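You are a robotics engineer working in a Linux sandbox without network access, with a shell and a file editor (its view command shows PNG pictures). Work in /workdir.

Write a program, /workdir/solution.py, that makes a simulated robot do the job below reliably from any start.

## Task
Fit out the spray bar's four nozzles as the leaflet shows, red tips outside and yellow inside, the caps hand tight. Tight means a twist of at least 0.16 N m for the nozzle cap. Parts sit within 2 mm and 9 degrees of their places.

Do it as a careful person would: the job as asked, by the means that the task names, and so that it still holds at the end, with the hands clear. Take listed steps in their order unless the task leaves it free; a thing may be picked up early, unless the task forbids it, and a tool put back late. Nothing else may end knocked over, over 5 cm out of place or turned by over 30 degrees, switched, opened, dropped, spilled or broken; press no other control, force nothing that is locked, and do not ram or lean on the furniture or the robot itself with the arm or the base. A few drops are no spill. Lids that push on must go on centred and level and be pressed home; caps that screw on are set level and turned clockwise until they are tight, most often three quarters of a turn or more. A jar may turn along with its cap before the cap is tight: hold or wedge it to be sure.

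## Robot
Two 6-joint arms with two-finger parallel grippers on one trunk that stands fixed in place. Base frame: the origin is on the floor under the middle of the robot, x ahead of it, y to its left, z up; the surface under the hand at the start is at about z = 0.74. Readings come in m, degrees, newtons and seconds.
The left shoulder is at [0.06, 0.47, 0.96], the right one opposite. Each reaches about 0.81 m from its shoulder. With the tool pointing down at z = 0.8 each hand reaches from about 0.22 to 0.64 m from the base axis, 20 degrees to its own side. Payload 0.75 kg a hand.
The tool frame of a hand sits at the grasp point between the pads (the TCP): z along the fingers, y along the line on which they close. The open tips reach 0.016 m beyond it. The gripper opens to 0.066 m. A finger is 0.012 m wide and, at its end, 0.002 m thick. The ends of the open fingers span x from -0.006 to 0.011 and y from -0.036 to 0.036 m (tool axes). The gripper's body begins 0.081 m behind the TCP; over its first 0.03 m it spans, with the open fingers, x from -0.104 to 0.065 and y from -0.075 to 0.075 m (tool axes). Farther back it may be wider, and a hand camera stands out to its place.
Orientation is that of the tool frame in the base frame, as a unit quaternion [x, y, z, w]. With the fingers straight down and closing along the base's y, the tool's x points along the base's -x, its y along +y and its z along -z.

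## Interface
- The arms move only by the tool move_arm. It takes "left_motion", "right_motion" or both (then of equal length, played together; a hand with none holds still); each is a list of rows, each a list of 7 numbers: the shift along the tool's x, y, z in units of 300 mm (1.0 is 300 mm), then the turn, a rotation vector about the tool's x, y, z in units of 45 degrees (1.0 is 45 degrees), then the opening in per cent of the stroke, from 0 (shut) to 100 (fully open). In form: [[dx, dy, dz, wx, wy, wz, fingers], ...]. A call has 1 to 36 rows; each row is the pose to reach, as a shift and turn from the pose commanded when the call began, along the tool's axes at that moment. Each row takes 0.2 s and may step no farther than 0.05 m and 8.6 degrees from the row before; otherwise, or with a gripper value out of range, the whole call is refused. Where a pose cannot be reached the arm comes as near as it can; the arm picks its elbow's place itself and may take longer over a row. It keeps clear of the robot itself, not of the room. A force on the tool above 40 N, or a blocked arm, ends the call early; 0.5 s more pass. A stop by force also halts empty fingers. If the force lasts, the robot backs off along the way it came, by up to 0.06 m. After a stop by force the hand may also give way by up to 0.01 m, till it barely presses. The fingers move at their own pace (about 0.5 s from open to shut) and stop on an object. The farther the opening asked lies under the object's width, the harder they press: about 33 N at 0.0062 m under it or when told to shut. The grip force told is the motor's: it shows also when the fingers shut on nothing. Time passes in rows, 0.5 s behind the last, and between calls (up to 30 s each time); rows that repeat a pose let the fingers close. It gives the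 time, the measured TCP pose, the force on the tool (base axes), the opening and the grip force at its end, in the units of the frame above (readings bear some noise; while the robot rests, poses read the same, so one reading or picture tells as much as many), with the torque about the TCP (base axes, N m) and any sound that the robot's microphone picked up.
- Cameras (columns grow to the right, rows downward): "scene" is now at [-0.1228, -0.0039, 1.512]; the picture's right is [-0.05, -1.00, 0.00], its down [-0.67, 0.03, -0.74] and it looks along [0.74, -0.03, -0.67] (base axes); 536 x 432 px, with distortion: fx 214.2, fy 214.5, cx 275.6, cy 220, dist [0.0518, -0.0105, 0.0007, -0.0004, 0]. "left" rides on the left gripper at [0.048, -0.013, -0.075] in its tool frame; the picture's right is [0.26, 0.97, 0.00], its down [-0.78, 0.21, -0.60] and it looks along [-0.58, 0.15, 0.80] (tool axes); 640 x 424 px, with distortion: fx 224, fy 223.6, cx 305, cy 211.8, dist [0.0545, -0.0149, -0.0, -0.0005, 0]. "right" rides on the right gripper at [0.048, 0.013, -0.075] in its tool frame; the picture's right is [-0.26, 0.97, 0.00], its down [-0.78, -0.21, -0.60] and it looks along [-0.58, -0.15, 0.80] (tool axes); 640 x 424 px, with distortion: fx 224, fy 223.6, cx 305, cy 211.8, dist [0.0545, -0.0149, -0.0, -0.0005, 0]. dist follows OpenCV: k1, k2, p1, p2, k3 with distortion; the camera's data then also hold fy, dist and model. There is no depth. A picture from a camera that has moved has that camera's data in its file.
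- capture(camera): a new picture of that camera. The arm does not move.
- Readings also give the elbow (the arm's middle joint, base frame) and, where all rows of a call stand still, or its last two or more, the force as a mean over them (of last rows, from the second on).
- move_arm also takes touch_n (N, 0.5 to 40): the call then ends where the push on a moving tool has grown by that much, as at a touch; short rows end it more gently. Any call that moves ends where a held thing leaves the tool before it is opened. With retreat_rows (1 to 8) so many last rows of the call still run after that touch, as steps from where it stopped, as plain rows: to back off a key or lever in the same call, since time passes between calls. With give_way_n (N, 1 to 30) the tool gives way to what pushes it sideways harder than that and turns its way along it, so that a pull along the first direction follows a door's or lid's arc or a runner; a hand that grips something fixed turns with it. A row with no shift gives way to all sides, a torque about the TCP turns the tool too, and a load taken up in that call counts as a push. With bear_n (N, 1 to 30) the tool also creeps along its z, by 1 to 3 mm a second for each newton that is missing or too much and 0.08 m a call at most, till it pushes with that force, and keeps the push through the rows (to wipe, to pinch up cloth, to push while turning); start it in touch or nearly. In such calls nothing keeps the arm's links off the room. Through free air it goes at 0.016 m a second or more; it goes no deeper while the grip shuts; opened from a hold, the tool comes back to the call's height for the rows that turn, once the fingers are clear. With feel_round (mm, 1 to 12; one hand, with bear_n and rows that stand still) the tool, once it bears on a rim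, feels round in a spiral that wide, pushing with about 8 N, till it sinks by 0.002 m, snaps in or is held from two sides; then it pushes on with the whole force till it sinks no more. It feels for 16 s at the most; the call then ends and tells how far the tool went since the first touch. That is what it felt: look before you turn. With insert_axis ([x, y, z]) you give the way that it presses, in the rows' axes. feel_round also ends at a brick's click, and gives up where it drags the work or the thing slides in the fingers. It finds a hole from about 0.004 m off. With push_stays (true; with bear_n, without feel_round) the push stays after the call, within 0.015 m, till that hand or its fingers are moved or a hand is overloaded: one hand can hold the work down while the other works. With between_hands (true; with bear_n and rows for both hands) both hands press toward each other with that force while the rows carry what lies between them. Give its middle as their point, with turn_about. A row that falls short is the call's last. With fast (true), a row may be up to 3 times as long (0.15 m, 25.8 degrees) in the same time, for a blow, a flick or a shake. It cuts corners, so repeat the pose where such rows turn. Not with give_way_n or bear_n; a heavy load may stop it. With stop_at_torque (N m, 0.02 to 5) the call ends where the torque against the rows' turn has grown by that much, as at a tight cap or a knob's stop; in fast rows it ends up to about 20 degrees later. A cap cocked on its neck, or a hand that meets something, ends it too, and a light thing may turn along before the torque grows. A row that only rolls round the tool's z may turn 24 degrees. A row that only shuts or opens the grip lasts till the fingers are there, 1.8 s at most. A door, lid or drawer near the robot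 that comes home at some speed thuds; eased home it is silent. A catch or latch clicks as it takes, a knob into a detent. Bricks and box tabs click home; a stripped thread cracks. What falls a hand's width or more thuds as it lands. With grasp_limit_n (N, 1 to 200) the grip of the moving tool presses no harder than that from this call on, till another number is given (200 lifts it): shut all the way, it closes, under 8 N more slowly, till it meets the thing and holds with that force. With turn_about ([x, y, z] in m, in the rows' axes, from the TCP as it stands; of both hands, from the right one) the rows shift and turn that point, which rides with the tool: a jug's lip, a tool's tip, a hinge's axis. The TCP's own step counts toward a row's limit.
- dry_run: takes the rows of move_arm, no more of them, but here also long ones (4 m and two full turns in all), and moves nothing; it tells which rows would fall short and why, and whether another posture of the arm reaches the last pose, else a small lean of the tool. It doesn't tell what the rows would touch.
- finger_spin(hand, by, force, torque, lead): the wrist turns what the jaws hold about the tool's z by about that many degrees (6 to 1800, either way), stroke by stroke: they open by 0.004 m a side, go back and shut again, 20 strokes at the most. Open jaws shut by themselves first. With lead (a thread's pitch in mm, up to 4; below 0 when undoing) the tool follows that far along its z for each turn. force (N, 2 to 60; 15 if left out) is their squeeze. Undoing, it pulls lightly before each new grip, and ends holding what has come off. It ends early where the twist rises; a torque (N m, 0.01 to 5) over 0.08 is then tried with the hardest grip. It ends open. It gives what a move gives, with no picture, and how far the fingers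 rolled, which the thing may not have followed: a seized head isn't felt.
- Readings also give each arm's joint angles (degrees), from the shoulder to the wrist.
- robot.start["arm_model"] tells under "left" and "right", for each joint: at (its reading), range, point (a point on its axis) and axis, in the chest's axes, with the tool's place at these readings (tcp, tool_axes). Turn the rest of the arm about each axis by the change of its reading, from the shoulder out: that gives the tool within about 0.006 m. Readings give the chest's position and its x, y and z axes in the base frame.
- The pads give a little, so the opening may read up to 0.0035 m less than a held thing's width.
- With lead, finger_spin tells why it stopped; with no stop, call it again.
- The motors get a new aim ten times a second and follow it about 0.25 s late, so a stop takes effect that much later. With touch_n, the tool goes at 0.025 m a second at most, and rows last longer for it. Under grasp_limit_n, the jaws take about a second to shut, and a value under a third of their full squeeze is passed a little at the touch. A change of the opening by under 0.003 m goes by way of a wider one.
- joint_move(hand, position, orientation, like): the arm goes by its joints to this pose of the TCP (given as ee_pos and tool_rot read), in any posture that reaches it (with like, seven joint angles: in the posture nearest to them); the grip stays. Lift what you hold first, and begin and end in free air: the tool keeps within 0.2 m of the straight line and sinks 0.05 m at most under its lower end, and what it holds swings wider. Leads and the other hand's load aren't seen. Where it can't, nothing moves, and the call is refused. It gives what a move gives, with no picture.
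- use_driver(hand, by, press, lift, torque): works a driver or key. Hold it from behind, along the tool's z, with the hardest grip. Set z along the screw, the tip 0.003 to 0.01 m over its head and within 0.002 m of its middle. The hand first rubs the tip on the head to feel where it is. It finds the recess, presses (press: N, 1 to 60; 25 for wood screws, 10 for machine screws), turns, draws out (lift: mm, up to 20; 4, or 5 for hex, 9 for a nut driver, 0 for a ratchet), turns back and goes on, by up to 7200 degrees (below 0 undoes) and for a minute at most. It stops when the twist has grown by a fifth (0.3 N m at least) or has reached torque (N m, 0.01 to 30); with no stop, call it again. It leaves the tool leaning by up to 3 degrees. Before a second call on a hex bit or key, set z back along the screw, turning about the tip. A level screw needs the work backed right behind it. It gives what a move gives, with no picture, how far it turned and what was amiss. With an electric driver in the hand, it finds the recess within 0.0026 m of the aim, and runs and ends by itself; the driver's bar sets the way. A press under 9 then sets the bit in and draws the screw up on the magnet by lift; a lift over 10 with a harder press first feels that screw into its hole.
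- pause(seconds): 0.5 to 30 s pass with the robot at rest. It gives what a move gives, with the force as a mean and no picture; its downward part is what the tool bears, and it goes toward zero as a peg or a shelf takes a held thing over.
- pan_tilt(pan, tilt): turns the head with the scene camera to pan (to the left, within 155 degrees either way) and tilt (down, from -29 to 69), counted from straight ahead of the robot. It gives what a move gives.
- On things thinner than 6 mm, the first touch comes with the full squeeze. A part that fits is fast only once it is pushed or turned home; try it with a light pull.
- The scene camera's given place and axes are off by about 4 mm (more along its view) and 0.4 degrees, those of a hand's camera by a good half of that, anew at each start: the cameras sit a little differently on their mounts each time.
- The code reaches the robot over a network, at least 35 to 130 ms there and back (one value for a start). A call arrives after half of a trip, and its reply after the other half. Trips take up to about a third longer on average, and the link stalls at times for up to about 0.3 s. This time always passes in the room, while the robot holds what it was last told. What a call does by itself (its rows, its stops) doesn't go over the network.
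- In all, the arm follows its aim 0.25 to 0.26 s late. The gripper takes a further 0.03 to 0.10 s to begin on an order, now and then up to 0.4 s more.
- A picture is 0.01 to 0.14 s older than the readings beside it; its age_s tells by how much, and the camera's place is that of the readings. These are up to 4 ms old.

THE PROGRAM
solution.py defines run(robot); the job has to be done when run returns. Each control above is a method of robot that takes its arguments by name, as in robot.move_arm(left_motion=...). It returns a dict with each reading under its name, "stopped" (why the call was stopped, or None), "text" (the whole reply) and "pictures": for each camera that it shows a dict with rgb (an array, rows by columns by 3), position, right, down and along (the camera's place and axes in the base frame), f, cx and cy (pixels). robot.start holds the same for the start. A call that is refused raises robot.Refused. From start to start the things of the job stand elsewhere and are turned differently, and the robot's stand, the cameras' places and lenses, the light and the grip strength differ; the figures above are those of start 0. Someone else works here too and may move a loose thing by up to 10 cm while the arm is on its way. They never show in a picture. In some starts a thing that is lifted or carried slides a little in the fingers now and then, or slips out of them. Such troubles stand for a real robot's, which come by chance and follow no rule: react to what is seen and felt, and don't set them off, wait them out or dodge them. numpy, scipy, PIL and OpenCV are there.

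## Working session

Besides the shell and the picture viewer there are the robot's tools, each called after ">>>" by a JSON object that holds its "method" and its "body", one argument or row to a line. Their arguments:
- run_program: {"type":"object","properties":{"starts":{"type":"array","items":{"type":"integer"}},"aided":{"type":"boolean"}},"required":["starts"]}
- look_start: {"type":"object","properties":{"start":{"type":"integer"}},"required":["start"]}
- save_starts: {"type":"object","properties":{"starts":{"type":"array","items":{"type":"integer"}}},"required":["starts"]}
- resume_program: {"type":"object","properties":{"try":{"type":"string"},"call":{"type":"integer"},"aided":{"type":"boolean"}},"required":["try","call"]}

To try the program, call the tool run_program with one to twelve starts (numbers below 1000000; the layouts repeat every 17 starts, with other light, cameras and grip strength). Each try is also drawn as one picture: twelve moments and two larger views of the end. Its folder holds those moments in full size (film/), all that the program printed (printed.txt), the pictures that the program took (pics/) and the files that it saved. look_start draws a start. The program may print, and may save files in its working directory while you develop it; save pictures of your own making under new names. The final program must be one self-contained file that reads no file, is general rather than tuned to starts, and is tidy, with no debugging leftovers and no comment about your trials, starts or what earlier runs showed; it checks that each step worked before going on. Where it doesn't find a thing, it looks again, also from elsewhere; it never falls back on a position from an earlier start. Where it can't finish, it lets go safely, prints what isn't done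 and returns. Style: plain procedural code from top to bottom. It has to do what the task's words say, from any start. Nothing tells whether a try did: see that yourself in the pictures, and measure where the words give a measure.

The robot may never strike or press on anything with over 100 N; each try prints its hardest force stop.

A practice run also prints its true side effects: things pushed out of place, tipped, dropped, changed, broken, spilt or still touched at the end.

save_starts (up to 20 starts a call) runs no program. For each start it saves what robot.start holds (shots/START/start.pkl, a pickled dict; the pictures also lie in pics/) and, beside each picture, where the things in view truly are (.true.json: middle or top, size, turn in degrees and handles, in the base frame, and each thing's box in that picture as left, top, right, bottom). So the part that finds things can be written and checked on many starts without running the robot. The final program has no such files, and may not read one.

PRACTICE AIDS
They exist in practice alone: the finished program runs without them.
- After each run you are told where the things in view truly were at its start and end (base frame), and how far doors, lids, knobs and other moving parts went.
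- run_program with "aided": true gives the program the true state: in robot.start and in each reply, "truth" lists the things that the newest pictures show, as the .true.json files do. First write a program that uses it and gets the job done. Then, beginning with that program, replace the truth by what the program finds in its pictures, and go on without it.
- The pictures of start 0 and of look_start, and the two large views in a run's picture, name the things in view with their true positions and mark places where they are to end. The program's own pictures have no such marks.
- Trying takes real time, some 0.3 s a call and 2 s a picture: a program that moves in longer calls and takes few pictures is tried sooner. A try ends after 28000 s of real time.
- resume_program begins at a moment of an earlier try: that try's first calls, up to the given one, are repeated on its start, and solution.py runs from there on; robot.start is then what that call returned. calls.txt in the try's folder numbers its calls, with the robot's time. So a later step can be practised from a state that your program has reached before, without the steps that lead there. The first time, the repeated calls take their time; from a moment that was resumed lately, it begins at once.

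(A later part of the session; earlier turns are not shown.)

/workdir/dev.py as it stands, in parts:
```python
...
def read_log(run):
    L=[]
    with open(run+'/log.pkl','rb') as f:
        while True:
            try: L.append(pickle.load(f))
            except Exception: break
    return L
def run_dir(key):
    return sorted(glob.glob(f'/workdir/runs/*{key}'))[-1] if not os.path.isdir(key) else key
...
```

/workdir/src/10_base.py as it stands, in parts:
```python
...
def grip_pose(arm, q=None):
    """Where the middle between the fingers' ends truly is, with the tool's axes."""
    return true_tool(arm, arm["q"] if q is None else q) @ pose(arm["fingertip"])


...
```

```bash
cd /workdir && cat src/80_handling.py src/90_job.py x/common.py x/until.py; cat dev.py ed.py tips.py
```

```text
# ---------------------------------------------------------------- handling

SEATS = {"strainer": -25.0, "core": -9.0, "red": 2.5, "yellow": 2.5, "cap": -1.0}  # over the neck's top
CARRY_FORCE = 10


def is_level(part):
    return not 20 < tilt_of(part["place"]) < 160


def refit_part(world, view, part):
    """Bring a loose part's pose up to date from a close picture."""
    kind, place = part["kind"], part["place"]
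    if is_level(part):
        axes = turn(X, 180 * (tilt_of(place) > 90))
        centre = np.r_[place[:2, 3], ground(world, place[:3, 3], 20 * (place[2, 3] > 755) - 10)]
        guesses = [pose(centre + depth_below(kind, axes) * Z, turn(Z, yaw) @ axes) for yaw in (0, 20, 40)]
        spread = [3, 3, 0, 0, 0, 0.2]
    else:
        guesses, spread = [place], [2, 2, 0.3, 0.02, 0.02, 0.05]
    part["place"], score = best_fit([view], PARTS[kind], guesses, spread, (9, 5, 3, 2), board_screen(world))
    note("  refit", view["n"], score, part["place"][:3, 3] - place[:3, 3])  #dev
    if score < 0.35:
        raise RuntimeError(f"a {kind} is not where it was")


def in_hand(arm, view, kind, held):
    """The pose of a held part in the fingers, from a picture and its last known pose there."""
    found, score = best_fit([{**view, "camera": camera_in_grip(arm)}], PARTS[kind], [held],
                            [1.5, 0.3, 1.5, 0.03, 0.1, 0.1], (7, 4, 3, 2))
    note("  in hand", view["n"], score, (found - held)[:3, 3], "turn", np.degrees(np.cross(held[:3, 2], found[:3, 2])), true((grip_pose(arm) @ held)[:3, 3]))  #dev
    return found


def pick(world, arm, part, heading, lean):
    """Take a part and lift it; gives its pose in the fingers."""
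    kind = part["kind"]
    make_way(world, arm)
    travel(world, arm, shifted(grasp_on(part, heading, lean), 26 * Z), open_width(kind) + 6)
    for height in (9, 0):
        view = sight(world, arm)
        refit_part(world, view, part)
        grip = view["to_arm"] @ shifted(grasp_on(part, heading, lean), height * Z)
        if height:
            glide(world, arm, grip, open_width(kind), pace=4)
    was = true(part["place"][:3, 3])  #dev
    error = settle(world, arm, grip[:3, 3], tolerance=0.6)
    if length(error) > 2.5:
        raise RuntimeError(f"the fingers did not get down to a {kind}")
    held = inverse(grip_pose(arm)) @ view["to_arm"] @ part["place"]
    set_fingers(world, arm, 0, 1, grasp_limit_n=CARRY_FORCE)
    note("  pick", arm["hand"], kind, round(heading), lean, "err", error, world["settles"], "width", arm["width"], was)  #dev
    if arm["width"] < 6:
        raise RuntimeError(f"the fingers missed a {kind}")
    world["parts"] = [other for other in world["parts"] if other is not part]
    arm["load"] = kind, shifted(held, -held[1, 3] * Y)
    glide(world, arm, shifted(grip, 26 * Z), pace=7)


def set_down(world, arm, wanted, taker=None, leans=()):
    """Put the held part on a free spot of the board."""
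    kind, held = arm["load"]
    grip, part = plan_release(world, arm, kind, held, wanted, taker, leans)
    travel(world, arm, shifted(grip, 10 * Z))
    view = sight(world, arm)
    place = grip @ in_hand(arm, view, kind, held)
    gap = place[2, 3] - depth_below(kind, place[:3, :3]) - ground(world, place[:3, 3])
    grip = view["to_arm"] @ shifted(grip, np.clip(-gap, 0, 4) * Z)
    error = settle(world, arm, grip[:3, 3], tolerance=3)
    part["place"][:2, 3] = place[:2, 3] - error[:2]
    set_fingers(world, arm, open_width(kind), 1)
    arm["load"] = None
    world["parts"].append(part)
    note("  set down", part["place"][:3, 3], "tilt", tilt_of(place), "gap", gap, error)  #dev
    glide(world, arm, shifted(grip, 26 * Z), pace=5)


def neck_in(world, view, index):
    """The middle of a neck's top, as this picture shows it."""
    world["bar"] = fit_pose([view], BAR, world["bar"], [0.3, 0.3, 0, 0, 0, 0.001], (3, 2))[0]
    place, match = fit_pose([view], NECK, world["bar"] @ NECKS[index], [0.3, 0.3, 0, 0, 0, 0], (3, 2))
    note("  neck", view["n"], view["fit"][0], "bar", on_board(world, world["bar"][:3, 3])[:2], "local", place[:2, 3] - neck_top(world, index)[:2], share_seen(match))  #dev
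    return place[:3, 3]


def hide_load(arm, view):
    kind, held = arm["load"]
    pixels = project(view["lens"], apply(inverse(camera_in_grip(arm)) @ held, PARTS[kind]["rows"][:, 0]))
    hull = cv2.convexHull(np.rint(pixels).astype(np.int32))
    cv2.fillConvexPoly(view["free"], hull, 0)
    cv2.polylines(view["free"], [hull], True, 0, 7)


def hover(world, arm, index):
    """Hold the part just over a neck; gives the neck's top and the part's foot in the fingers."""
    kind, held = arm["load"]
    lean = np.degrees(np.arctan2(held[0, 2], -held[2, 2])) + SLANT[kind]
    axes = hand_axes(neck_heading(world, arm, index, lean)[1], lean)
    half = depth_below(kind, np.eye(3))
    travel(world, arm, pose(neck_top(world, index) + 16 * Z - axes @ apply(held, -half * Z), axes))
    for height in (7, 3):
        view = sight(world, arm)
        arm["load"] = kind, in_hand(arm, view, kind, held)
        hide_load(arm, view)
        top, foot = apply(view["to_arm"], neck_in(world, view, index)), apply(arm["load"][1], -half * Z)
        error = settle(world, arm, top + height * Z, foot, 0.5 if height < 5 else 1.0)
        note("   top", top, "foot", foot, "err", error, world["settles"])  #dev
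    return top, foot


def insert(world, arm, index):
    """Lower the held part into or onto a neck, and let go of it once it has gone in."""
    kind = arm["load"][0]
    depth = {"strainer": 18.0, "core": 3.5, "cap": 11.0}.get(kind, 6.0)
    for attempt in range(3):
        top, foot = hover(world, arm, index)
        ahead = unit(grip_pose(arm)[:3, 2] * (1, 1, 0)) * -np.sign(SLANT[kind] or 1)
        if SLANT[kind]:
            way = [(-1.2, 0, 2), (-1.2, 0, 1), (-1.2, 0, 0), (-1.2, 0, -0.7), (-0.5, 0, -1), (0, 0, -1.3),
                   (0.5, 0.5, -1.5), (1, -0.5, -1.8), (1.5, 1, -2), (1.5, -1, -2.5), (1, 0, -3),
                   (0.5, 0, -depth), (0, 0, -depth - 0.1)]
        else:
            way = [(0, 0, -down) for down in np.linspace(-2, depth, 14)]
        error = top - apply(grip_pose(arm), foot)
        shifts = error + np.array(way) @ [ahead, np.cross(Z, ahead), Z]
        drive(world, arm, [steered(arm, foot, shift) for shift in shifts], learn=0)
        reached = apply(grip_pose(arm), foot) - top
        note("  down", kind, reached @ np.transpose([ahead, np.cross(Z, ahead), Z]), look(world, arm)["n"], true(top))  #dev
        above = shifted(grip_pose(arm), (depth + 8) * Z)
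        if -reached[2] > 0.7 * depth:
            set_fingers(world, arm, open_width(kind), 1)
            arm["load"] = None
            glide(world, arm, above, 45, pace=5)
            note("  after", sight(world, arm)["n"], true(top))  #dev
            return True
        glide(world, arm, above, pace=4)
    return False


# ---------------------------------------------------------------- screwing a cap on

def screw_pose(centre, heading, lean):
    return pose(centre + 2.5 * Z, hand_axes(heading, lean)) @ pose(3.5 * Z)


def plan_strokes(arm, centre):
    """The swing and the lean of the longest stroke that the arm can make around a cap."""
    choices = [(0, 0)]
    for lean in (-25, -32, -38):
        for swing in range(10, 61, 5):
            ends = [screw_pose(centre, bearing(arm, centre) + 180 + side, lean) for side in (-swing, 0, swing + 6)]
            if min(reach_ease(arm, end) for end in ends) > 3:
                choices.append((swing, lean))
    return max(choices)


def tighten(world, arm, index):
    """Turn a cap clockwise, stroke by stroke, till it is tight."""
    centre = neck_top(world, index) + SEATS["cap"] * Z
    swing, lean = plan_strokes(arm, centre)
    middle, turned = bearing(arm, centre) + 180, 0.0
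    travel(world, arm, shifted(screw_pose(centre, middle + swing + 6, lean), 22 * Z), 50)
    view = sight(world, arm)
    centre = apply(view["to_arm"], neck_in(world, view, index)) + SEATS["cap"] * Z
    stops = 0
    while turned < 1500:
        here = centre - 5 * min(turned / 1080, 1) * Z
        back = np.arange(wrapped(heading_of(arm) - middle), swing + 6, 5)
        path = [solve_joints(arm, screw_pose(here + 3 * Z, middle + side, lean)) for side in back]
        if not turned:
            path = straight_path(arm, grip_pose(arm), screw_pose(here + 3 * Z, middle + swing + 6, lean), 5)
        path += [solve_joints(arm, screw_pose(here + 0.5 * side * Z, middle + swing + side, lean)) for side in (6, 4, 2, 0)]
        drive(world, arm, path, 46)
        set_fingers(world, arm, 0, 1, grasp_limit_n=25)
        first = heading_of(arm)
        e0 = (grip_pose(arm) - screw_pose(here, first, lean))[:3, 3]  #dev
        path = [solve_joints(arm, screw_pose(here, middle + side, lean)) for side in np.arange(swing - 5, -swing - 1, -5)]
        reply = drive(world, arm, path, learn=0, stop_at_torque=0.25)
        step = wrapped(first - heading_of(arm))
        turned += step
        e1 = (grip_pose(arm) - screw_pose(here, heading_of(arm), lean))[:3, 3]; width = arm["width"]  #dev
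        set_fingers(world, arm, 46, 1)
        note("   stroke", lean, round(step), round(turned), e0, e1, width, reply[arm["hand"] + "_ft_torque"], reply[arm["hand"] + "_wrist_force"], reply[arm["hand"] + "_grasp_force"])  #dev
        stops = stops + 1 if reply["stopped"] else 0
        if stops > 1:
            break
    glide(world, arm, shifted(grip_pose(arm), 22 * Z), pace=5)
    note("  tight", sight(world, arm)["n"], true(centre))  #dev
    return True


def heading_of(arm):
    across = grip_pose(arm)[:3, 1]
    return np.degrees(np.arctan2(across[0], -across[1]))


# ---------------------------------------------------------------- the job

STEPS = ([("strainer", index) for index in range(4)] + [("core", index) for index in range(4)]
         + [("red", 0), ("yellow", 1), ("yellow", 2), ("red", 3)] + [("cap", index) for index in range(4)])


def choose_part(world, kind, count):
    """The leftmost of the likeliest loose parts of a kind, as the necks are served from the left."""
    parts = sorted((part for part in world["parts"] if part["kind"] == kind), key=lambda part: -part["score"])
    if not parts:
        raise RuntimeError(f"no loose {kind} was found")
    return max(parts[:count], key=lambda part: part["place"][1, 3])


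def advance(world, kind, index, count):
    """Fit a part, or else bring it a step nearer to that; tells whether it is fitted."""
    part, arms = choose_part(world, kind, count), list(world["arms"].values())
    centre = part["place"][:3, 3]
    near = min(arms, key=lambda arm: length(centre - arm["points"][1]))
    if tilt_of(part["place"]) > 20 and not part["inspected"]:
        make_way(world, near)
        inspect(world, near, part)
    if tilt_of(part["place"]) <= 20:
        plans = [(plan_grasp(world, arm, part, fitting_leans(world, arm, kind, index)), arm) for arm in arms]
        (value, heading, lean), arm = max(plans, key=lambda plan: plan[0])
        note("  direct", value)  #dev
        if value > 2:
            pick(world, arm, part, heading, lean)
            if insert(world, arm, index):
                return kind != "cap" or tighten(world, arm, index)
            set_down(world, arm, centre)
            return False
    leans = (0, 15, 30) if tilt_of(part["place"]) <= 20 else (-45, -38, -28, -15, 0, 15, 25, 33, 40)
    plans = [(plan_grasp(world, arm, part, leans), arm) for arm in arms]
    (value, heading, lean), arm = max(plans, key=lambda plan: plan[0])
    note("  indirect", value)  #dev
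    if value == -np.inf:
        raise RuntimeError(f"a {kind} is out of reach")
    pick(world, arm, part, heading, lean)
    taker = min(arms, key=lambda arm: length(neck_top(world, index) - arm["points"][1]))
    wanted = np.array([world["board"][0, 3] - 90, 110 * SIDE[arm["hand"]] * (taker is arm), centre[2]])
    set_down(world, arm, wanted, taker, fitting_leans(world, taker, kind, index))
    return False


def recover(world):
    """After a mishap: put down what is still held, and clear the hands."""
    for arm in world["arms"].values():
        if arm["load"] and arm["width"] > 6:
            set_down(world, arm, grip_pose(arm)[:3, 3])
        arm["load"] = None


def work(world):
    for number, (kind, index) in enumerate(STEPS):
        if number < world["done"] or number >= world.get("until", 99): continue  #dev
        count = sum(other == kind for other, _ in STEPS[number:])
        note("STEP", number, kind, index, "call", world["calls"], "time", world.get("time")); keep(world, "s%d" % number)  #dev
        for attempt in range(8):
            try:
                if world["stale"]:
                    recover(world)
                    take_stock(world)
                    world["stale"] = False
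                    keep(world, "t%d" % number); note("call", world["calls"])  #dev
                if advance(world, kind, index, count):
                    break
            except RuntimeError as trouble:
                print(f"Looking again, as {trouble}.")
                world["stale"] = True
        else:
            return
        world["done"] += 1


def run(robot):
    world = {"robot": robot, "arms": {hand: make_arm(robot.start, hand) for hand in HANDS},
             "board": None, "parts": [], "stale": True, "done": 0}
    world["calls"] = 0  #dev
    world.update(globals().get("EXTRA", {}))  #dev
    for arm in world["arms"].values():
        reset_aim(world, arm)
    work(world)
    make_way(world, None)
def resume(robot,f):
    world=pickle.load(open('/workdir/runs/'+f+'.pkl','rb')); world['robot']=robot; world.pop('until',None)
    return world
EXTRA={"until":6}
import os
os.environ['OMP_NUM_THREADS']='1'; os.environ['OPENBLAS_NUM_THREADS']='1'
import glob,pickle,sys,time,json
for _f in sorted(glob.glob('/workdir/src/*.py')): exec(compile(open(_f).read(),_f,'exec'))
np.set_printoptions(precision=2,suppress=True,linewidth=170)
def draw(view,matches,scale=2,crop=None,gain=1.3):
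    im=np.clip(view['rgb'][:,:,::-1]*gain,0,255).astype(np.uint8); x0=y0=0
    if crop is not None:
        x0,y0,w,h=[int(v) for v in crop]; im=cv2.getRectSubPix(im,(w,h),(x0+(w-1)/2,y0+(h-1)/2))
    im=cv2.resize(im,None,fx=scale,fy=scale,interpolation=cv2.INTER_CUBIC)
    for m in matches:
        if not len(m['points']): continue
        for p,a in zip(pixels_of(view,m['points']),agreement(m)):
            cv2.circle(im,(int((p[0]-x0+.5)*scale),int((p[1]-y0+.5)*scale)),1,(0,255,0) if a>0.4 else (255,0,255),-1)
    return im
def tile(ims,cols,out='v/a.png'):
    h=max(i.shape[0] for i in ims); w=max(i.shape[1] for i in ims); M=np.zeros(((len(ims)+cols-1)//cols*h,cols*w,3),np.uint8)
    for k,i in enumerate(ims): M[k//cols*h:k//cols*h+i.shape[0],k%cols*w:k%cols*w+i.shape[1]]=i
    cv2.imwrite('/workdir/'+out,M)
def lens_of(p): return np.r_[p['f'],p['fy'],p['cx'],p['cy'],p['dist']]
def read_log(run):
    L=[]
    with open(run+'/log.pkl','rb') as f:
        while True:
            try: L.append(pickle.load(f))
            except Exception: break
    return L
def run_dir(key):
    return sorted(glob.glob(f'/workdir/runs/*{key}'))[-1] if not os.path.isdir(key) else key
def load_views(run,world=None,only=None):
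    L=[e for e in read_log(run) if e['kind']=='look']
    files=sorted([f for f in glob.glob(run+'/pics/*.png') if not f.endswith('scene.png') and not os.path.basename(f).startswith('000_')],key=lambda f:int(os.path.basename(f).split('_')[0]))[-len(L):]
    V=[]
    for e,f in zip(L,files):
        if only is not None and e['n'] not in only: continue
        v=dict(e['view']); v['file']=f; v['rgb']=cv2.imread(f)[:,:,::-1].copy(); v['smooth']=cv2.GaussianBlur(v['rgb'],(0,0),.7); v['free']=np.zeros((424,640),np.uint8)
        if world is not None:
            a=world['arms'][v['hand']]; v['camera']=true_camera(a,v['q']); mask_fingers(a,v); place_camera(world,v)
        V.append(v)
    return V
def truths(s):
    th={}
    for d in glob.glob('/workdir/shots/*'):
        if int(d.split('/')[-1])%17!=s%17: continue
        for c in ['scene','left','right']:
            for t in json.load(open(f'{d}/pics/000_{c}.true.json'))['things']: th[(t['name'],tuple(np.round(t['centre'],2)))]=t
    return list(th.values())
def closeup(v,c,half=25,step=.3,matches=()):
    e=v['camera'][:3,3]; d=unit(c-e); a=unit(np.cross(d,Z+.01*X)); b=np.cross(d,a)
    g=np.mgrid[-half:half:step,-half:half:step]; G=c+g[0][...,None]*b+g[1][...,None]*a
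    im=cv2.remap(cv2.imread(v['file']),pixels_of(v,G).astype(np.float32),None,cv2.INTER_CUBIC)
    for m in matches:
        for p,ok in zip(m['points'],agreement(m)):
            p=e+(p-e)*((c-e)@d)/((p-e)@d)-c
            cv2.circle(im,(int((p@a+half)/step),int((p@b+half)/step)),1,(0,255,0) if ok>.4 else (255,0,255),-1)
    return im

def sub(f,*pairs):
    s=open(f).read()
    for a,b in pairs:
        assert s.count(a)==1,(f,a,s.count(a)); s=s.replace(a,b)
    open(f,'w').write(s)

def sub(f,*pairs):
    s=open(f).read()
    for a,b in pairs:
        assert s.count(a)==1,(f,a,s.count(a)); s=s.replace(a,b)
    open(f,'w').write(s)
def redef(f,name,new):
    import re
    s=open(f).read(); a=s.index('def '+name+'('); m=re.search(r'\n\n\n(?=\S|$)',s[a:]); b=a+m.end() if m else len(s)
    open(f,'w').write(s[:a]+(new.strip('\n')+'\n\n\n' if new.strip() else '')+s[b:])
# tips.py run n n n ... : crops around the fingertips
from dev import *
run=run_dir(sys.argv[1]); ns=[int(a) for a in sys.argv[2:]]; ims=[]
w=pickle.load(open(sorted(glob.glob(run+'/[st]*.pkl'),key=os.path.getmtime)[-1],'rb'))
S=int(os.environ.get('S',90)); 
for v in load_views(run,only=ns):
    a=w['arms'][v['hand']]; c=project(v['lens'],apply(inverse(camera_in_grip(a)),np.array([-2,0,2.])))
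    im=draw(v,[],370//S,(c[0]-S//2,c[1]-S//2,S,S),1); im=(255*(im/255.)**.6).astype(np.uint8)
    cv2.putText(im,str(v['n']),(3,14),0,.5,(0,255,0)); ims.append(im)
tile(ims,4)
```

```bash
cd /workdir && ls runs | tail -20 && cut -c1-220 runs/022_start7/notes.txt | sed -n 1,110p
```

```text
012_start0
013_start0
014_start0
015_start0
016_start0
017_start0
018_start0
019_start0
020_start0
021_start18
021_start19
021_start20
021_start21
021_start22
021_start23
021_start27
021_start32
022_start7
022_start9
023_start7
STEP 0 strainer 0 call 2 time None
board 0.1 [504.  12. 754.] 0.0
fingers left [-0.81  0.96 -1.22] 0.94
fingers right [ 2.86  0.1  -1.65] 0.97
calibration [ 0.17  0.08 -0.43 -0.57  3.89  1.62  0.21 -0.58  1.45  1.35  1.29 -1.75 -0.37 -0.17  0.62  1.27  1.68  0.8  -1.93 -0.39 -0.61  1.47 -0.83 -0.4  -7.22 -1.19  0.14] 0.72
parts red 0.92 t1 red 0.92 t0 blu 0.90 t1 blu 0.91 t1 yel 0.92 t0 yel 0.77 t1 cor 0.83 t5 cor 0.89 t0 cor 0.84 t3 cor 0.82 t1 cap 0.74 t1 cap 0.67 t0 cap 0.70 t0 cap 0.71 t1 str 0.78 t0 str 0.77 t1 str 0.71 t0 str 0.71 t
call 62
  direct 12.0
  refit 27 0.92 [-0.05  0.3  -0.2 ]
  refit 28 0.91 [-0.95  2.52 -0.  ]
  pick left strainer 288 32 err [ 0.38 -0.39  0.98] 2 width 14.0 T:str 480,346,752 t0 y98
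  in hand 29 0.91 [ 0.17 -0.03 -3.24] turn [-0.25 -3.62 -0.15] T:str 580,145,836 t1 y173
  neck 29 [-0.29 -0.57  0.41  0.04 -0.07  0.13] bar [74.52  0.04] local [-0.24 -0.  ] 0.59
   top [570.82 146.5  808.59] foot [-12.13   0.03  12.58] err [-0.36  0.33 -0.51] 1
  in hand 30 0.89 [ 0.1  -0.03 -3.15] turn [-0.2  -3.7  -0.12] T:str 582,145,825 t0 y174
  neck 30 [-0.25 -0.64  0.24  0.09 -0.08  0.1 ] bar [74.65  0.02] local [-0.12 -0.01] 0.59
   top [571.02 146.44 808.77] foot [-12.2    0.02  12.66] err [ 0.18 -0.19  0.32] 1
  down strainer [ -1.51   0.83 -13.58] 31 T:str 583,144,805 t0 y174
  after 32 T:str 581,145,784 t0 y174
STEP 1 strainer 1 call 81 time 176.9
  direct 12.0
  refit 33 0.91 [-0.2  -0.99  0.88]
  refit 34 0.89 [ 0.04 -0.11 -0.  ]
  pick left strainer 276 32 err [-0.18 -0.43  0.18] 1 width 14.0 T:str 398,309,766 t0 y160
  in hand 35 0.82 [ 0.23  0.03 -2.01] turn [-0.22  1.73 -0.13] T:str 577,56,833 t2 y-139
  neck 35 [-0.23 -0.63  0.2   0.04 -0.1   0.15] bar [74.8   0.01] local [0.17 0.  ] 0.62
   top [571.6   56.54 808.8 ] foot [-11.61   0.06  15.06] err [-0.61 -0.35 -0.25] 2
  in hand 36 0.87 [ 0.1   0.03 -1.75] turn [-0.12  1.77 -0.07] T:str 580,56,826 t1 y-139
  neck 36 [-0.2  -0.32  0.23  0.06 -0.12  0.07] bar [74.91  0.03] local [0.06 0.  ] 0.45
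   top [571.57  56.21 808.78] foot [-11.73   0.04  15.32] err [ 0.25 -0.31 -0.56] 7
  down strainer [ -0.92  -0.27 -15.51] 37 T:str 581,54,804 t2 y-139
  after 38 T:str 580,55,784 t0 y-151
STEP 2 strainer 2 call 107 time 227.4
  direct 11.22
  refit 39 0.81 [-0.01 -0.08 -0.43]
  refit 40 0.71 [-0.22 -0.01 -0.  ]
  pick left strainer 252 41 err [0.13 0.3  0.28] 1 width 14.1 T:str 532,193,766 t0 y164
  in hand 41 0.81 [ 1.49  0.13 -2.36] turn [ 0.06 -0.3   0.05] T:str 578,-35,833 t1 y-117
  neck 41 [-0.34 -0.07  0.69 -0.11  0.02 -0.06] bar [74.95  0.07] local [-0.77 -0.01] 0.41
   top [571.49 -33.61 808.27] foot [-14.37   0.15  11.63] err [ 0.31  0.38 -0.7 ] 1
  in hand 42 0.82 [ 1.38  0.19 -2.19] turn [-0.06 -0.48 -0.05] T:str 580,-35,827 t0 y-117
  neck 42 [-0.2  -0.05  0.46 -0.08  0.02  0.02] bar [74.99  0.12] local [-0.82  0.01] 0.54
   top [571.3  -33.64 808.51] foot [-14.51   0.25  11.78] err [ 0.7  -0.04  1.89] 7
  down strainer [ -1.05   0.12 -13.83] 43 T:str 581,-36,806 t1 y-118
  after 44 T:str 581,-35,784 t0 y-117
STEP 3 strainer 3 call 132 time 275.2
  direct 10.5
  refit 45 0.9 [ 0.74 -0.59  0.55]
  refit 46 0.77 [-0.06  0.16 -0.  ]
  pick right strainer 72 37 err [0.47 0.03 0.25] 4 width 14.1 T:str 371,149,766 t0 y126
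  in hand 47 0.81 [-0.43  0.02 -2.44] turn [ 0.66 -0.66  0.5 ] T:str 580,-126,838 t0 y122
  neck 47 [-0.01  0.18  0.59  0.08 -0.02  0.08] bar [74.84  0.17] local [ 0.05 -0.02] 0.23
   top [ 572.03 -124.21  808.38] foot [-14.62  -0.12  12.98] err [0.77 0.15 0.38] 7
  in hand 48 0.81 [-0.59  0.01 -2.22] turn [ 0.57 -0.73  0.43] T:str 580,-124,825 t2 y123
  neck 48 [ 0.3   0.54  0.37  0.05 -0.12  0.03] bar [74.73  0.13] local [ 0.11 -0.44] 0.41
   top [ 571.45 -124.96  808.62] foot [-14.79  -0.11  13.19] err [-0.22  0.07  0.07] 5
  down strainer [ -0.45   0.69 -14.4 ] 49 T:str 581,-125,804 t2 y123
  after 50 T:str 580,-124,784 t0 y124
STEP 4 core 0 call 164 time 322.6
  direct 12.0
  refit 51 0.85 [-0.01 -0.    0.26]
  refit 52 0.88 [-0.17  0.41 -0.  ]
  pick left core 300 32 err [-0.32 -0.44  1.24] 2 width 14.1 T:cor 544,326,758 t0 y-88
  in hand 53 0.59 [-0.18  0.23 -0.28] turn [ 2.18 -1.07  1.35] T:str 581,146,784 t0 y174;cor 581,147,827 t8 y-35
  neck 53 [ 0.15 -0.45  0.2   0.1  -0.02  0.02] bar [74.69 -0.04] local [0.15 0.02] 0.29
   top [571.09 146.22 808.83] foot [-4.    0.06  2.64] err [-0.18 -0.8   0.45] 1
  in hand 54 0.74 [ 0.5   0.32 -2.04] turn [-0.    0.16 -0.  ] T:str 581,146,784 t0 y174;cor 581,146,820 t8 y-35
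  neck 54 [ 0.08 -0.4   0.52 -0.07 -0.04  0.11] bar [74.71 -0.03] local [0.17 0.04] 0.38
   top [571.22 146.56 808.47] foot [-3.26  0.32  0.92] err [-0.01 -0.12  0.12] 1
  down core [ 2.72 -0.08  1.57] 55 T:str 582,145,784 t2 y174;cor 583,145,813 t8 y-35
  in hand 56 0.85 [ 0.32 -0.14 -0.66] turn [-0.05  0.12 -0.03] T:str 581,145,784 t0 y174;cor 580,146,826 t7 y-35
  neck 56 [-0.08 -0.77  0.17  0.08 -0.07  0.07] bar [74.85 -0.17] local [0.16 0.07] 0.35
   top [571.5  146.51 808.85] foot [-2.93  0.18  0.26] err [-0.64  0.04 -0.34] 4
  in hand 57 0.82 [ 0.27 -0.08 -0.47] turn [-0.43 -2.94 -0.27] T:str 581,145,784 t0 y174;cor 581,146,817 t7 y-35
  neck 57 [-0.16 -0.3   0.2   0.06 -0.02  0.22] bar [74.92 -0.13] local [0.13 0.02] 0.45
   top [571.74 146.1  808.81] foot [-3.14  0.27  0.34] err [-0.22  0.3   0.51] 5
  down core [ 3.62 -0.07  2.18] 58 T:str 582,145,785 t4 y174;cor 585,144,813 t4 y-34
  in hand 59 0.77 [-0.5  -0.    0.55] turn [-0.13 -2.08 -0.07] T:str 581,145,784 t0 y174;cor 585,143,829 t1 y-34
  neck 59 [ 0.1  -0.62  0.42  0.05 -0.01  0.04] bar [74.82 -0.34] local [0.16 0.01] 0.5
   top [571.51 146.19 808.59] foot [-3.75  0.28  0.81] err [ 0.09 -0.3   0.17] 3
  in hand 60 0.81 [-0.21 -0.11 -0.01] turn [ 0.31 -2.2   0.23] T:str 581,145,784 t0 y174;cor 581,145,818 t2 y-34
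  neck 60 [ 0.08 -0.57  0.52 -0.06  0.01  0.13] bar [74.75 -0.3 ] local [0.16 0.02] 0.4
   top [571.55 146.42 808.47] foot [-3.47  0.14  0.25] err [ 0.16 -0.44  1.17] 2
  down core [ 1.95 -0.33  2.21] 61 T:str 581,145,784 t1 y174;cor 583,144,813 t1 y-34
  in hand 62 0.8 [-0.22  0.22  0.45] turn [-0.4   7.39 -0.31] T:cor 440,278,771 t11 y6
  set down [428.11 280.09 757.7 ] tilt 7.43 gap 0.49 [ 0.2   0.42 -0.59]
  direct 12.0
  refit 63 0.89 [-0.86 -0.34  0.  ]
  refit 64 0.83 [-0.04 -0.   -0.  ]
  pick left core 276 32 err [-0.19  0.32  1.08] 1 width 14.1 T:cor 437,279,758 t0 y7
  in hand 65 0.82 [ 1.52  0.18 -2.24] turn [-0.97 -0.46 -0.6 ] T:cor 582,145,828 t8 y84
  neck 65 [ 0.05 -0.54  0.24  0.03 -0.   -0.04] bar [74.76 -0.4 ] local [-0.02  0.01] 0.27
   top [571.41 146.07 808.76] foot [-2.82  0.26  0.54] err [ 0.46 -0.35  0.33] 2
  in hand 66 0.75 [ 0.91  0.14 -1.44] turn [0.59 2.5  0.36] T:str 580,145,784 t0 y174;cor 580,145,818 t9 y84
  neck 66 [ 0.01 -0.54  0.63 -0.04  0.02  0.02] bar [74.77 -0.35] local [0.08 0.03] 0.34
   top [571.61 146.3  808.36] foot [-3.27  0.11  1.43] err [-0.31  0.35  0.64] 2
  down core [ 1.45 -0.21  0.88] 67 T:str 581,145,784 t1 y174;cor 582,145,813 t9 y84
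  in hand 68 0.82 [ 0.75  0.08 -0.93] turn [-1.33 -0.95 -0.76] T:str 581,145,784 t0 y174;cor 581,143,828 t10 y84
  neck 68 [ 0.01 -0.5   0.37  0.06 -0.05  0.03] bar [74.82 -0.4 ] local [0.12 0.01] 0.25
   top [571.58 145.98 808.65] foot [-2.57  0.29  0.47] err [-0.21  0.12  0.62] 2
  in hand 69 0.8 [ 0.71  0.09 -1.28] turn [-0.65 -1.02 -0.38] T:str 581,145,784 t0 y174;cor 581,145,817 t11 y84
  neck 69 [-0.   -0.34  0.57 -0.03 -0.    0.11] bar [74.86 -0.35] local [ 0.17 -0.  ] 0.25
   top [571.76 146.07 808.43] foot [-2.62  0.25  0.12] err [ 0.35 -0.3   1.06] 3
  down core [ 0.83 -0.03  1.83] 70 T:cor 582,145,812 t10 y84
  in hand 71 0.83 [ 0.38 -0.02 -0.52] turn [-0.32 -0.33 -0.19] T:str 581,145,784 t0 y174;cor 581,145,825 t9 y84
  neck 71 [-0.06 -0.73  0.38  0.06 -0.05 -0.01] bar [74.96 -0.45] local [0.06 0.02] 0.29
   top [571.76 146.18 808.64] foot [-2.25  0.25 -0.42] err [ 0.48 -0.21  0.82] 2
  in hand 72 0.81 [ 0.32 -0.   -0.51] turn [ 0.07 -0.11  0.04] T:str 581,145,784 t0 y174;cor 580,145,816 t9 y84
  neck 72 [-0.03 -0.41  0.61 -0.06 -0.02  0.11] bar [75.01 -0.37] local [0.08 0.  ] 0.33
   top [571.85 146.16 808.38] foot [-2.3   0.24 -0.4 ] err [-0.05  0.29  0.21] 4
```

View /workdir/start0/pics/000_scene.png

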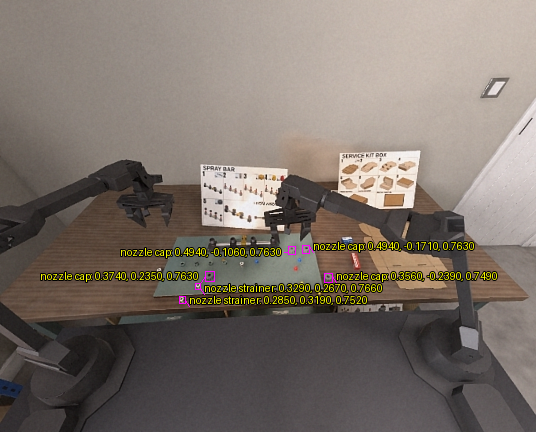

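```bash
cd /workdir && python3 tips.py 022_start7 51 52 53 54 55 57 58 61 66 67 70 72
```

```text
(no output)
```

View /workdir/v/a.png

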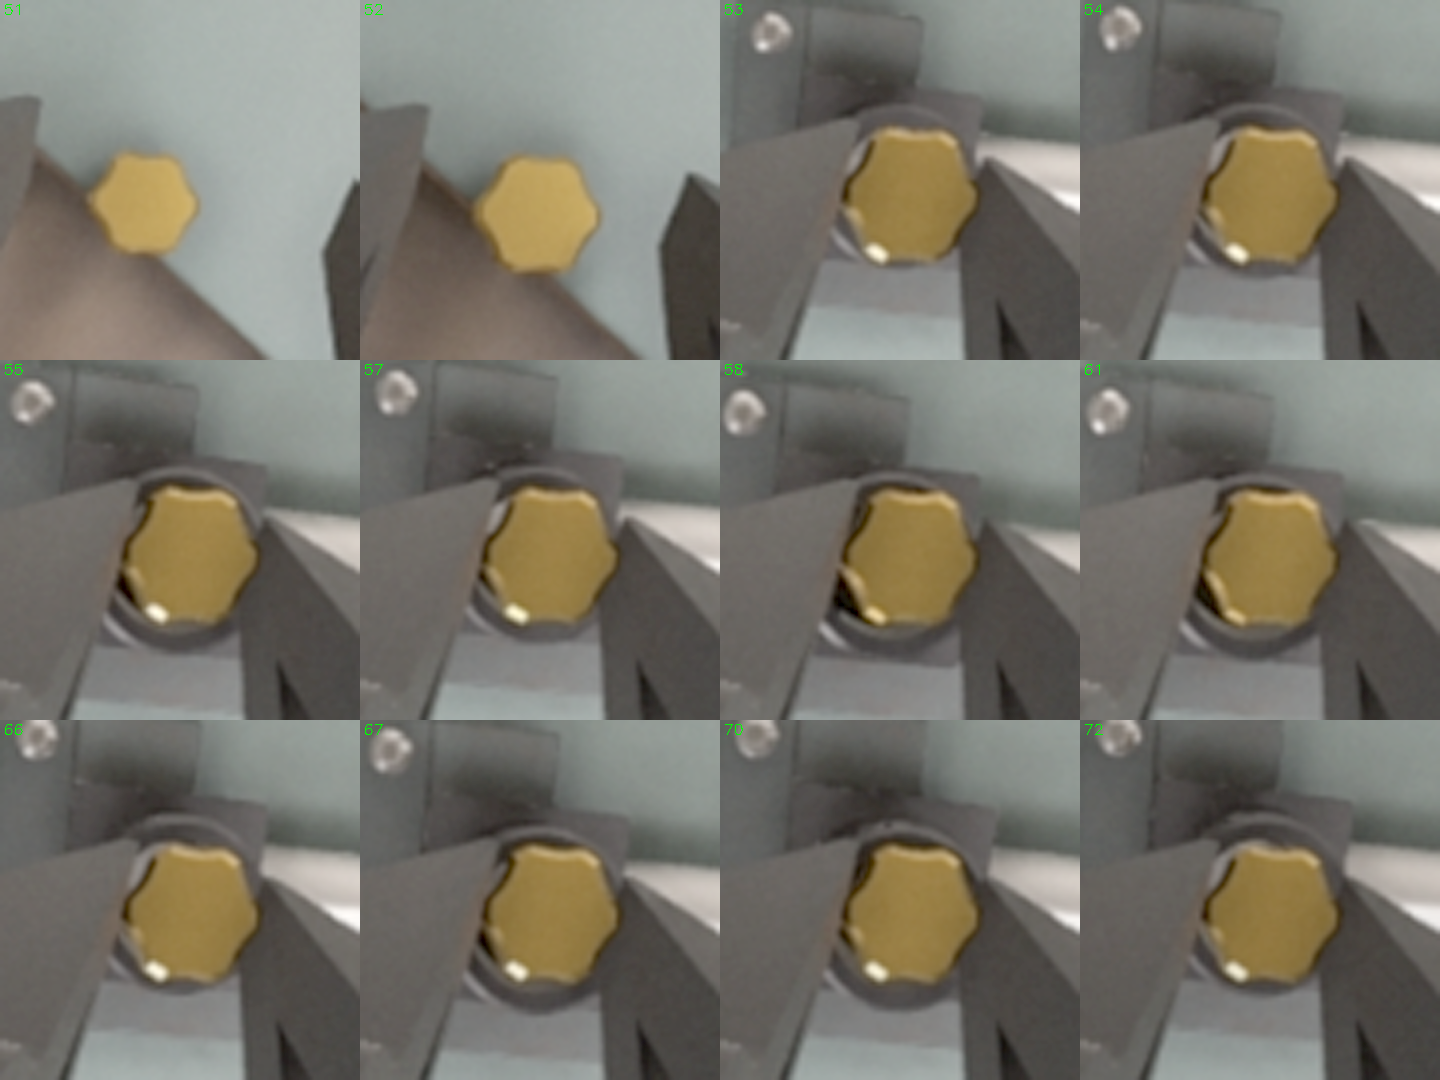

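```bash
cd /workdir && cat > t7.py <<'EOF'
from dev import *
import collections
rows=[]
for r in sys.argv[1:]:
    run=run_dir(r); L=read_log(run); w=pickle.load(open(run+'/t0.pkl','rb'))
    last={}
    for e in L:
        a=w['arms'][e['hand']]
        if e['kind']=='move':
            p=grip_pose(a,e['q'])[:3,3]
            if e['hand'] in last:
                p0,t0,dz0=last[e['hand']]
                if 'goal' in e: print('x')
                aim=e['aim'][:3,3]
                rows.append((e['call'],*(p-p0),*(aim-dz0),e['reply']['time']-t0,'grasp_limit_n' in e['options']))
            last[e['hand']]=(p,e['reply']['time'],e['aim'][:3,3])
R=np.array(rows,float)
print('closing',R[R[:,8]>0][:,1:4].mean(0),R[R[:,8]>0][:,1:4].std(0),R[R[:,8]>0][:,7].mean())
print(R[30:110])
EOF
python3 t7.py 022_start7; cat x/e5.py | head -70
```

```text
closing [ 0.66 -0.1  -0.16] [0.5  0.52 0.48] 1.8416666666666615
[[  62.   -107.75 -302.14   96.71  -99.55 -300.59   93.43    5.7     0.  ]
 [  63.    151.8  -135.13 -175.12  144.04 -116.83 -183.14   87.1     0.  ]
 [  65.     -1.71   -0.46  -20.01   -2.08    0.11  -19.28    1.7     0.  ]
 [  67.     -1.65   -0.36   -9.75    1.31    0.94   -8.04    1.4     0.  ]
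 [  68.      0.53   -0.22    0.52    3.76   -1.13   10.5     0.8     0.  ]
 [  69.     -0.49   -0.61    0.48    0.      0.      0.      1.8     1.  ]
 [  70.     -0.34    0.3    24.53   -1.57   -0.77   26.19    1.4     0.  ]
 [  71.     49.21  -74.39   65.75   52.44 -100.87   69.37    8.      0.  ]
 [  72.     53.7  -125.16   -7.06   31.99 -129.16  -16.15    6.      0.  ]
 [  74.      2.08   -0.05  -10.32    3.65   -0.18   -9.34    1.6     0.  ]
 [  76.     -0.28    0.39   -4.54    0.54   -0.1    -3.6     1.1     0.  ]
 [  77.      1.66   -0.91  -16.24    0.06   -0.46  -20.78    3.5     0.  ]
 [  79.     -0.58    2.83   -6.02    0.      0.      0.      1.1     0.  ]
 [  80.     -0.5    -2.64   25.79    3.11   -4.     48.47    2.      0.  ]
 [  82.   -128.18  135.88   22.65 -110.13  153.64    9.64    8.4     0.  ]
 [  83.    -57.64   25.87  -52.5   -64.22   44.67  -75.58    5.2     0.  ]
 [  85.     -1.26    1.05  -19.43    0.34    0.49  -17.15    2.3     0.  ]
 [  87.      0.82    0.28   -8.2     1.37   -0.07   -8.09    1.4     0.  ]
 [  88.      1.41   -0.72   -0.08    0.      0.      0.      2.      1.  ]
 [  89.     -0.27    1.35   28.67    1.37   -1.06   36.22    1.4     0.  ]
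 [  90.    120.74 -101.21   47.96  122.56 -123.33   57.68    7.8     0.  ]
 [  91.     60.06 -151.98   -9.79   44.03 -152.77  -13.24    6.2     0.  ]
 [  93.      1.9    -2.25   -5.09    2.63   -0.71   -7.07    1.4     0.  ]
 [  94.      1.3     1.73   -1.39   -0.32    0.89   -1.53    0.9     0.  ]
 [  96.     -1.75   -0.45   -7.9    -0.3    -1.92   -3.28    1.1     0.  ]
 [  97.     -0.11    0.9    -1.84    2.72   -0.79   16.52    1.      0.  ]
 [  98.      0.43    0.37    0.52   -0.3     0.06    1.59    1.2     0.  ]
 [  99.      0.35   -0.33    0.5    -0.15   -1.06    3.37    1.      0.  ]
 [ 100.     -0.4    -0.25    0.86    0.18   -0.21    2.75    1.      0.  ]
 [ 101.      1.41   -0.51    3.74    0.99    0.28    2.66    1.      0.  ]
 [ 102.     -0.69    0.02    0.68   -1.47    0.62   -4.99    0.8     0.  ]
 [ 103.      1.23   -0.48  -19.07   -0.69    1.11  -40.25    3.5     0.  ]
 [ 105.     -1.57   -0.1    -3.14    0.      0.      0.      1.1     0.  ]
 [ 106.      1.47   -1.56   31.19    3.38   -2.18   54.37    1.8     0.  ]
 [ 108.    -35.59  108.89   15.25  -20.77  114.68    0.      8.1     0.  ]
 [ 109.    -16.12   30.56  -55.1   -12.88   41.96  -76.99    5.6     0.  ]
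 [ 111.      0.33   -0.92  -15.37    1.93   -0.14  -14.89    1.6     0.  ]
 [ 113.     -1.12   -0.1   -10.75   -0.72    0.25  -10.75    1.5     0.  ]
 [ 114.      0.32   -0.09   -1.03    0.      0.      0.      1.8     1.  ]
 [ 115.      1.64    1.25   29.91    1.88   -0.59   44.09    1.4     0.  ]
 [ 116.     44.75  -93.11   46.96   33.64 -110.73   49.89    7.9     0.  ]
 [ 117.      3.21 -134.79  -10.2   -11.62 -130.6   -14.18    5.8     0.  ]
 [ 119.      2.26   -0.76   -6.      1.66   -0.88   -7.98    1.3     0.  ]
 [ 121.     -0.53    0.74   -6.32    0.32    0.32   -4.06    1.2     0.  ]
 [ 122.      0.2    -0.15    0.61    2.09   -2.09   24.22    0.8     0.  ]
 [ 123.      0.87   -0.9     1.77   -0.13    0.09   -3.89    0.9     0.  ]
 [ 124.     -1.4    -0.05   -1.34   -1.33    0.15   -2.81    0.8     0.  ]
 [ 125.      1.5    -0.32    5.51    0.85    0.74   -1.58    0.8     0.  ]
 [ 126.     -0.33    0.27   -2.16   -0.81    1.38  -15.63    1.      0.  ]
 [ 127.     -0.75    0.74   -4.23   -0.46    0.27   -2.24    0.8     0.  ]
 [ 128.      1.49   -0.66  -14.93   -0.12   -0.3   -20.95    3.4     0.  ]
 [ 130.     -1.08   -0.23   -3.99    0.      0.      0.      1.1     0.  ]
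 [ 131.      1.82    1.81   27.81    3.63   -2.63   58.56    2.      0.  ]
 [ 133.   -164.93  482.55  135.53 -151.28  484.37  106.13    8.1     0.  ]
 [ 134.    -80.07   30.96  -10.48  -76.04   34.98  -13.31    2.      0.  ]
 [ 135.     38.48  627.96 -165.62   25.65  629.72 -164.9   176.7     0.  ]
 [ 137.      4.17   -0.73  -12.66    4.12    1.11  -10.25    1.6     0.  ]
 [ 139.     -0.88    0.58   -6.81   -1.25    0.69   -8.87    1.3     0.  ]
 [ 140.      0.5     1.03    0.43   -0.19   -0.07   -1.13    0.8     0.  ]
 [ 141.     -1.36   -2.54   -3.89   -0.66   -1.89   -2.31    0.8     0.  ]
 [ 142.      0.55    1.7     1.87    1.98    5.08   18.2     0.8     0.  ]
 [ 143.      0.36    1.18    0.56    0.      0.      0.      1.8     1.  ]
 [ 144.     -2.09   -3.77   16.29   -0.6    -0.89   27.59    1.4     0.  ]
 [ 145.    212.74 -271.26   55.29  214.   -283.87   19.71    4.1     0.  ]
 [ 147.      0.49    0.64  -14.38    1.62    2.77  -11.34    1.7     0.  ]
 [ 148.     -0.15    1.73    2.37    3.26    1.95   22.09    0.8     0.  ]
 [ 149.     -0.54   -1.63   -3.27   -2.96   -2.71  -21.73    0.8     0.  ]
 [ 150.      0.12    1.55    5.68    2.52    2.63   22.28    0.8     0.  ]
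 [ 151.     -1.77   -1.29   -3.8    -3.55   -2.29  -22.64    1.      0.  ]
 [ 152.      0.2     0.08   -1.03   -0.55    0.25   -1.31    0.8     0.  ]
 [ 153.      1.05    0.59    1.31    3.1     1.65   19.28    0.8     0.  ]
 [ 155.      0.44   -1.44   -3.97   -2.96   -3.26  -22.92    1.3     0.  ]
 [ 156.     -1.52    1.4    -0.87   -1.01    1.39    2.67    0.8     0.  ]
 [ 157.      0.65   -1.02    1.54    3.61    0.24   17.3     0.8     0.  ]
 [ 158.      0.63    1.52    0.98   -2.38    0.19  -12.73    0.8     0.  ]
 [ 159.     -0.07   -1.02   -0.87   -0.44   -1.18   -0.38    0.8     0.  ]
 [ 160.      0.77    0.16  -17.33   -0.64    0.28  -27.93    3.4     0.  ]
 [ 162.     -0.28   -1.45   -6.65    0.      0.      0.      1.3     0.  ]
 [ 163.     -0.6     1.65   28.32    2.46    2.36   49.39    2.2     0.  ]
 [ 165.   -240.19 -359.6   131.47 -233.69 -355.94  114.56    6.      0.  ]]
def run(robot):
    world=resume(robot,'/workdir/runs/010_start0/w1b.pkl'); arm=world['arms']['left']
    for kind,xyz,hd,yaw,z,dz,tilt in (('strainer',(420,110,766),-10,0,12,18.5,0),('core',(494,381,758),30,179,4,3.5,8),('red',(490,130,761.5),0,0,7.5,6,8)):
        held=pick(world,arm,kind,xyz,hd,yaw)
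        G,held=align(world,arm,kind,held,1,z,-5,30-tilt,ups=(6,3))
        G=shifted(G,-3*Z); p=held[:3,3]; e=apply(G,p)-apply(grip_pose(arm),p); H=turn(Z,-5)
        way=[(-1.2,0,2),(-1.2,0,1),(-1.2,0,0),(-1.2,0,-.7),(-.5,0,-1),(0,0,-1.3),(.5,.5,-1.5),(1,-.5,-1.8),(1.5,1,-2),(1.5,-1,-2.5),(1,0,-3),(.5,0,-dz),(0,0,-dz-.1)] if tilt else [(0,0,-d) for d in np.linspace(0,dz,10)]
        drive(world,arm,[steered(arm,p,e+H@w) for w in way],learn=0); note('   down',apply(grip_pose(arm),p)-apply(G,p))
        v=look(world,arm); truth(G[:3,3],20)
        set_fingers(world,arm,WIDTH[kind]+12)
        glide(world,arm,shifted(G,10*Z),40,pace=5)
        v=look(world,arm); truth(G[:3,3],20); note('end view',v['n'])
    travel(world,arm,shifted(G,60*Z))
    keep(world,'w2')
```

```bash
cd /workdir && cut -c1-200 runs/022_start9/notes.txt | grep -v "in hand\|  neck" | head -70; tail -5 runs/022_start9/printed.txt
```

```text
STEP 0 strainer 0 call 2 time None
board 0.11 [496.  16. 754.] 0.0
fingers left [-1.57 -0.98 -0.6 ] 0.96
fingers right [2.58 2.91 2.76] 0.92
calibration [-1.25 -0.3   0.53  4.17 -0.15 -1.14  0.89  0.82 -0.02 -1.67  3.88  0.26  2.46 -0.24  0.61 -5.94 -1.1   2.17 -3.17 -1.59 -1.12 -0.46 -1.84 -0.73  5.45 -5.23  0.09] 0.69
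parts red 0.88 t0 red 0.90 t1 blu 0.90 t0 blu 0.85 t4 yel 0.91 t1 cor 0.92 t1 yel 0.84 t0 cor 0.80 t1 cor 0.83 t2 cor 0.73 t3 cap 0.69 t2 cap 0.67 t2 cap 0.66 t1 cap 0.76 t0 str 0.76 t1 str 0.76 t0 st
call 62
  direct 12.0
  refit 27 0.89 [-0.07 -0.83  0.31]
  refit 28 0.83 [ 0.01 -0.12 -0.  ]
  pick left strainer 300 32 err [ 0.34 -0.06  1.  ] 2 width 14.1 T:str 560,312,766 t0 y176
   top [575.88 146.01 808.85] foot [-10.9    0.1   15.52] err [-0.67 -0.47  1.  ] 2
   top [575.99 146.19 809.09] foot [-10.82   0.07  15.52] err [-0.1   0.19 -0.16] 7
  down strainer [ -0.56  -1.   -15.16] 31 T:str 581,146,805 t1 y178
  after 32 T:str 581,145,784 t0 y177
STEP 1 strainer 1 call 87 time 166.9
  direct 12.0
  refit 33 0.9 [ 0.02 -0.38 -0.77]
  refit 34 0.87 [ 0.07 -0.05 -0.  ]
  pick left strainer 288 32 err [-0.41 -0.35  1.01] 2 width 14.1 T:str 455,312,766 t0 y142
   top [576.    55.5  809.47] foot [-10.97   0.11  14.93] err [ 0.09 -0.98  0.44] 2
   top [576.02  55.73 809.76] foot [-11.01   0.11  14.88] err [0.09 0.2  0.59] 4
  down strainer [ -0.23   0.45 -15.2 ] 37 T:str 579,56,805 t2 y160
  after 38 T:str 580,55,784 t0 y148
STEP 2 strainer 2 call 109 time 194.8
  direct 12.0
  refit 39 0.73 [ 1.98 -1.56 -0.83]
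  refit 40 0.6 [-0.17 -0.39  0.  ]
board 0.11 [496.  20. 754.] 0.0
fingers left [-1.56 -0.98 -0.55] 0.96
fingers right [2.58 2.9  2.81] 0.92
calibration [-1.41 -0.09  0.5   4.17 -0.19 -1.2   1.36  1.01 -0.47 -2.25  3.1   1.14  2.22  0.39  0.27 -5.81 -0.99  1.78 -2.92 -2.68 -2.9   0.05  0.33  0.93  5.65 -8.79  0.19] 0.7
parts red 0.92 t0 red 0.91 t0 blu 0.91 t1 blu 0.88 t0 yel 0.90 t0 cor 0.92 t3 yel 0.81 t1 cor 0.84 t2 cor 0.79 t2 cor 0.78 t2 cap 0.66 t2 cap 0.67 t2 cap 0.64 t1 cap 0.75 t0 str 0.72 t0 str 0.75 t2
call 182
  direct 12.0
  refit 67 0.86 [ 1.07 -0.61 -1.61]
  refit 68 0.77 [0.01 0.32 0.  ]
  pick right strainer 48 32 err [ 0.5  -0.32 -0.24] 1 width 14.1 T:str 344,111,752 t0 y-12
   top [576.78 -33.25 811.5 ] foot [-10.88  -0.35  13.26] err [0.98 0.19 0.55] 5
   top [575.89 -32.96 809.25] foot [-10.68  -0.31  12.76] err [-0.1   0.01  0.52] 6
  down strainer [ -2.04   0.89 -12.19] 71 T:str 581,-32,811 t2 y-5
   top [576.48 -33.57 810.98] foot [-9.47 -0.64  9.27] err [ 0.26 -0.14  1.08] 2
   top [576.33 -33.09 809.86] foot [-9.54 -0.69  9.69] err [-0.66  0.18 -0.46] 7
  down strainer [-3.    1.01 -9.55] 74 T:str 582,-32,811 t5 y-6
   top [576.6  -33.5  810.77] foot [-10.22  -1.22   7.86] err [0.74 0.37 0.87] 2
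   top [576.72 -32.8  809.99] foot [-10.17  -1.28   7.85] err [-0.23  0.36  2.75] 1
  down strainer [-3.16  0.66 -8.47] 77 T:str 583,-32,811 t8 y-6
  set down [407.88 148.67 765.4 ] tilt 5.35 gap -1.6 [ 0.52 -1.86 -2.88]
  direct 11.06
  refit 79 0.78 [-0.51 -0.62 -0.  ]
  refit 80 0.71 [ 0.22 -0.16 -0.  ]
  pick left strainer 276 41 err [0.29 0.49 0.7 ] 1 width 14.1 T:str 412,147,766 t0 y-18
   top [576.32 -33.67 808.64] foot [-14.43  -0.28  12.8 ] err [ 0.82 -0.54  0.78] 1
   top [576.56 -33.39 808.73] foot [-14.38  -0.22  12.7 ] err [ 0.2  -0.1   2.88] 7
  down strainer [ -0.37  -0.48 -14.58] 83 T:str 580,-35,806 t0 y7
  after 84 T:str 580,-35,784 t0 y7
STEP 3 strainer 3 call 271 time 499.1
  direct 12.0
  refit 85 0.86 [-0.29 -1.17 -0.48]
  refit 86 0.81 [-0.23 -0.02  0.  ]
  pick right strainer 84 32 err [ 0.39 -0.35 -0.26] 5 width 14.1 T:str 380,90,766 t0 y145
   top [ 577.64 -123.93  811.03] foot [-13.39   0.19  14.86] err [-0.06  0.43  1.15] 1
   top [ 577.63 -123.85  811.09] foot [-15.     0.26  14.13] err [ 0.24 -0.1   0.01] 6
  down strainer [ -0.25   0.93 -18.2 ] 89 T:str 581,-124,804 t1 y120
  after 90 T:str 580,-125,784 t0 y121
STEP 4 core 0 call 298 time 536.5
  direct 12.0
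  refit 91 0.89 [-0.05 -0.13  0.01]
  refit 92 0.89 [ 0.06 -0.08  0.  ]
  pick left core 36 32 err [-0.47  0.31  0.43] 2 width 13.8 T:cor 532,176,758 t0 y107
    return drive(world, arm, [*rise, *over, *descent, solve_joints(arm, grip)], opening)
  File "solution.py", line 560, in drive
    arm["way"] = np.clip(0.7 * arm["way"] + 1500 * (q - previous), -1, 1)
                                                    ~~^~~~~~~~~~
TypeError: unsupported operand type(s) for -: 'NoneType' and 'float'
```

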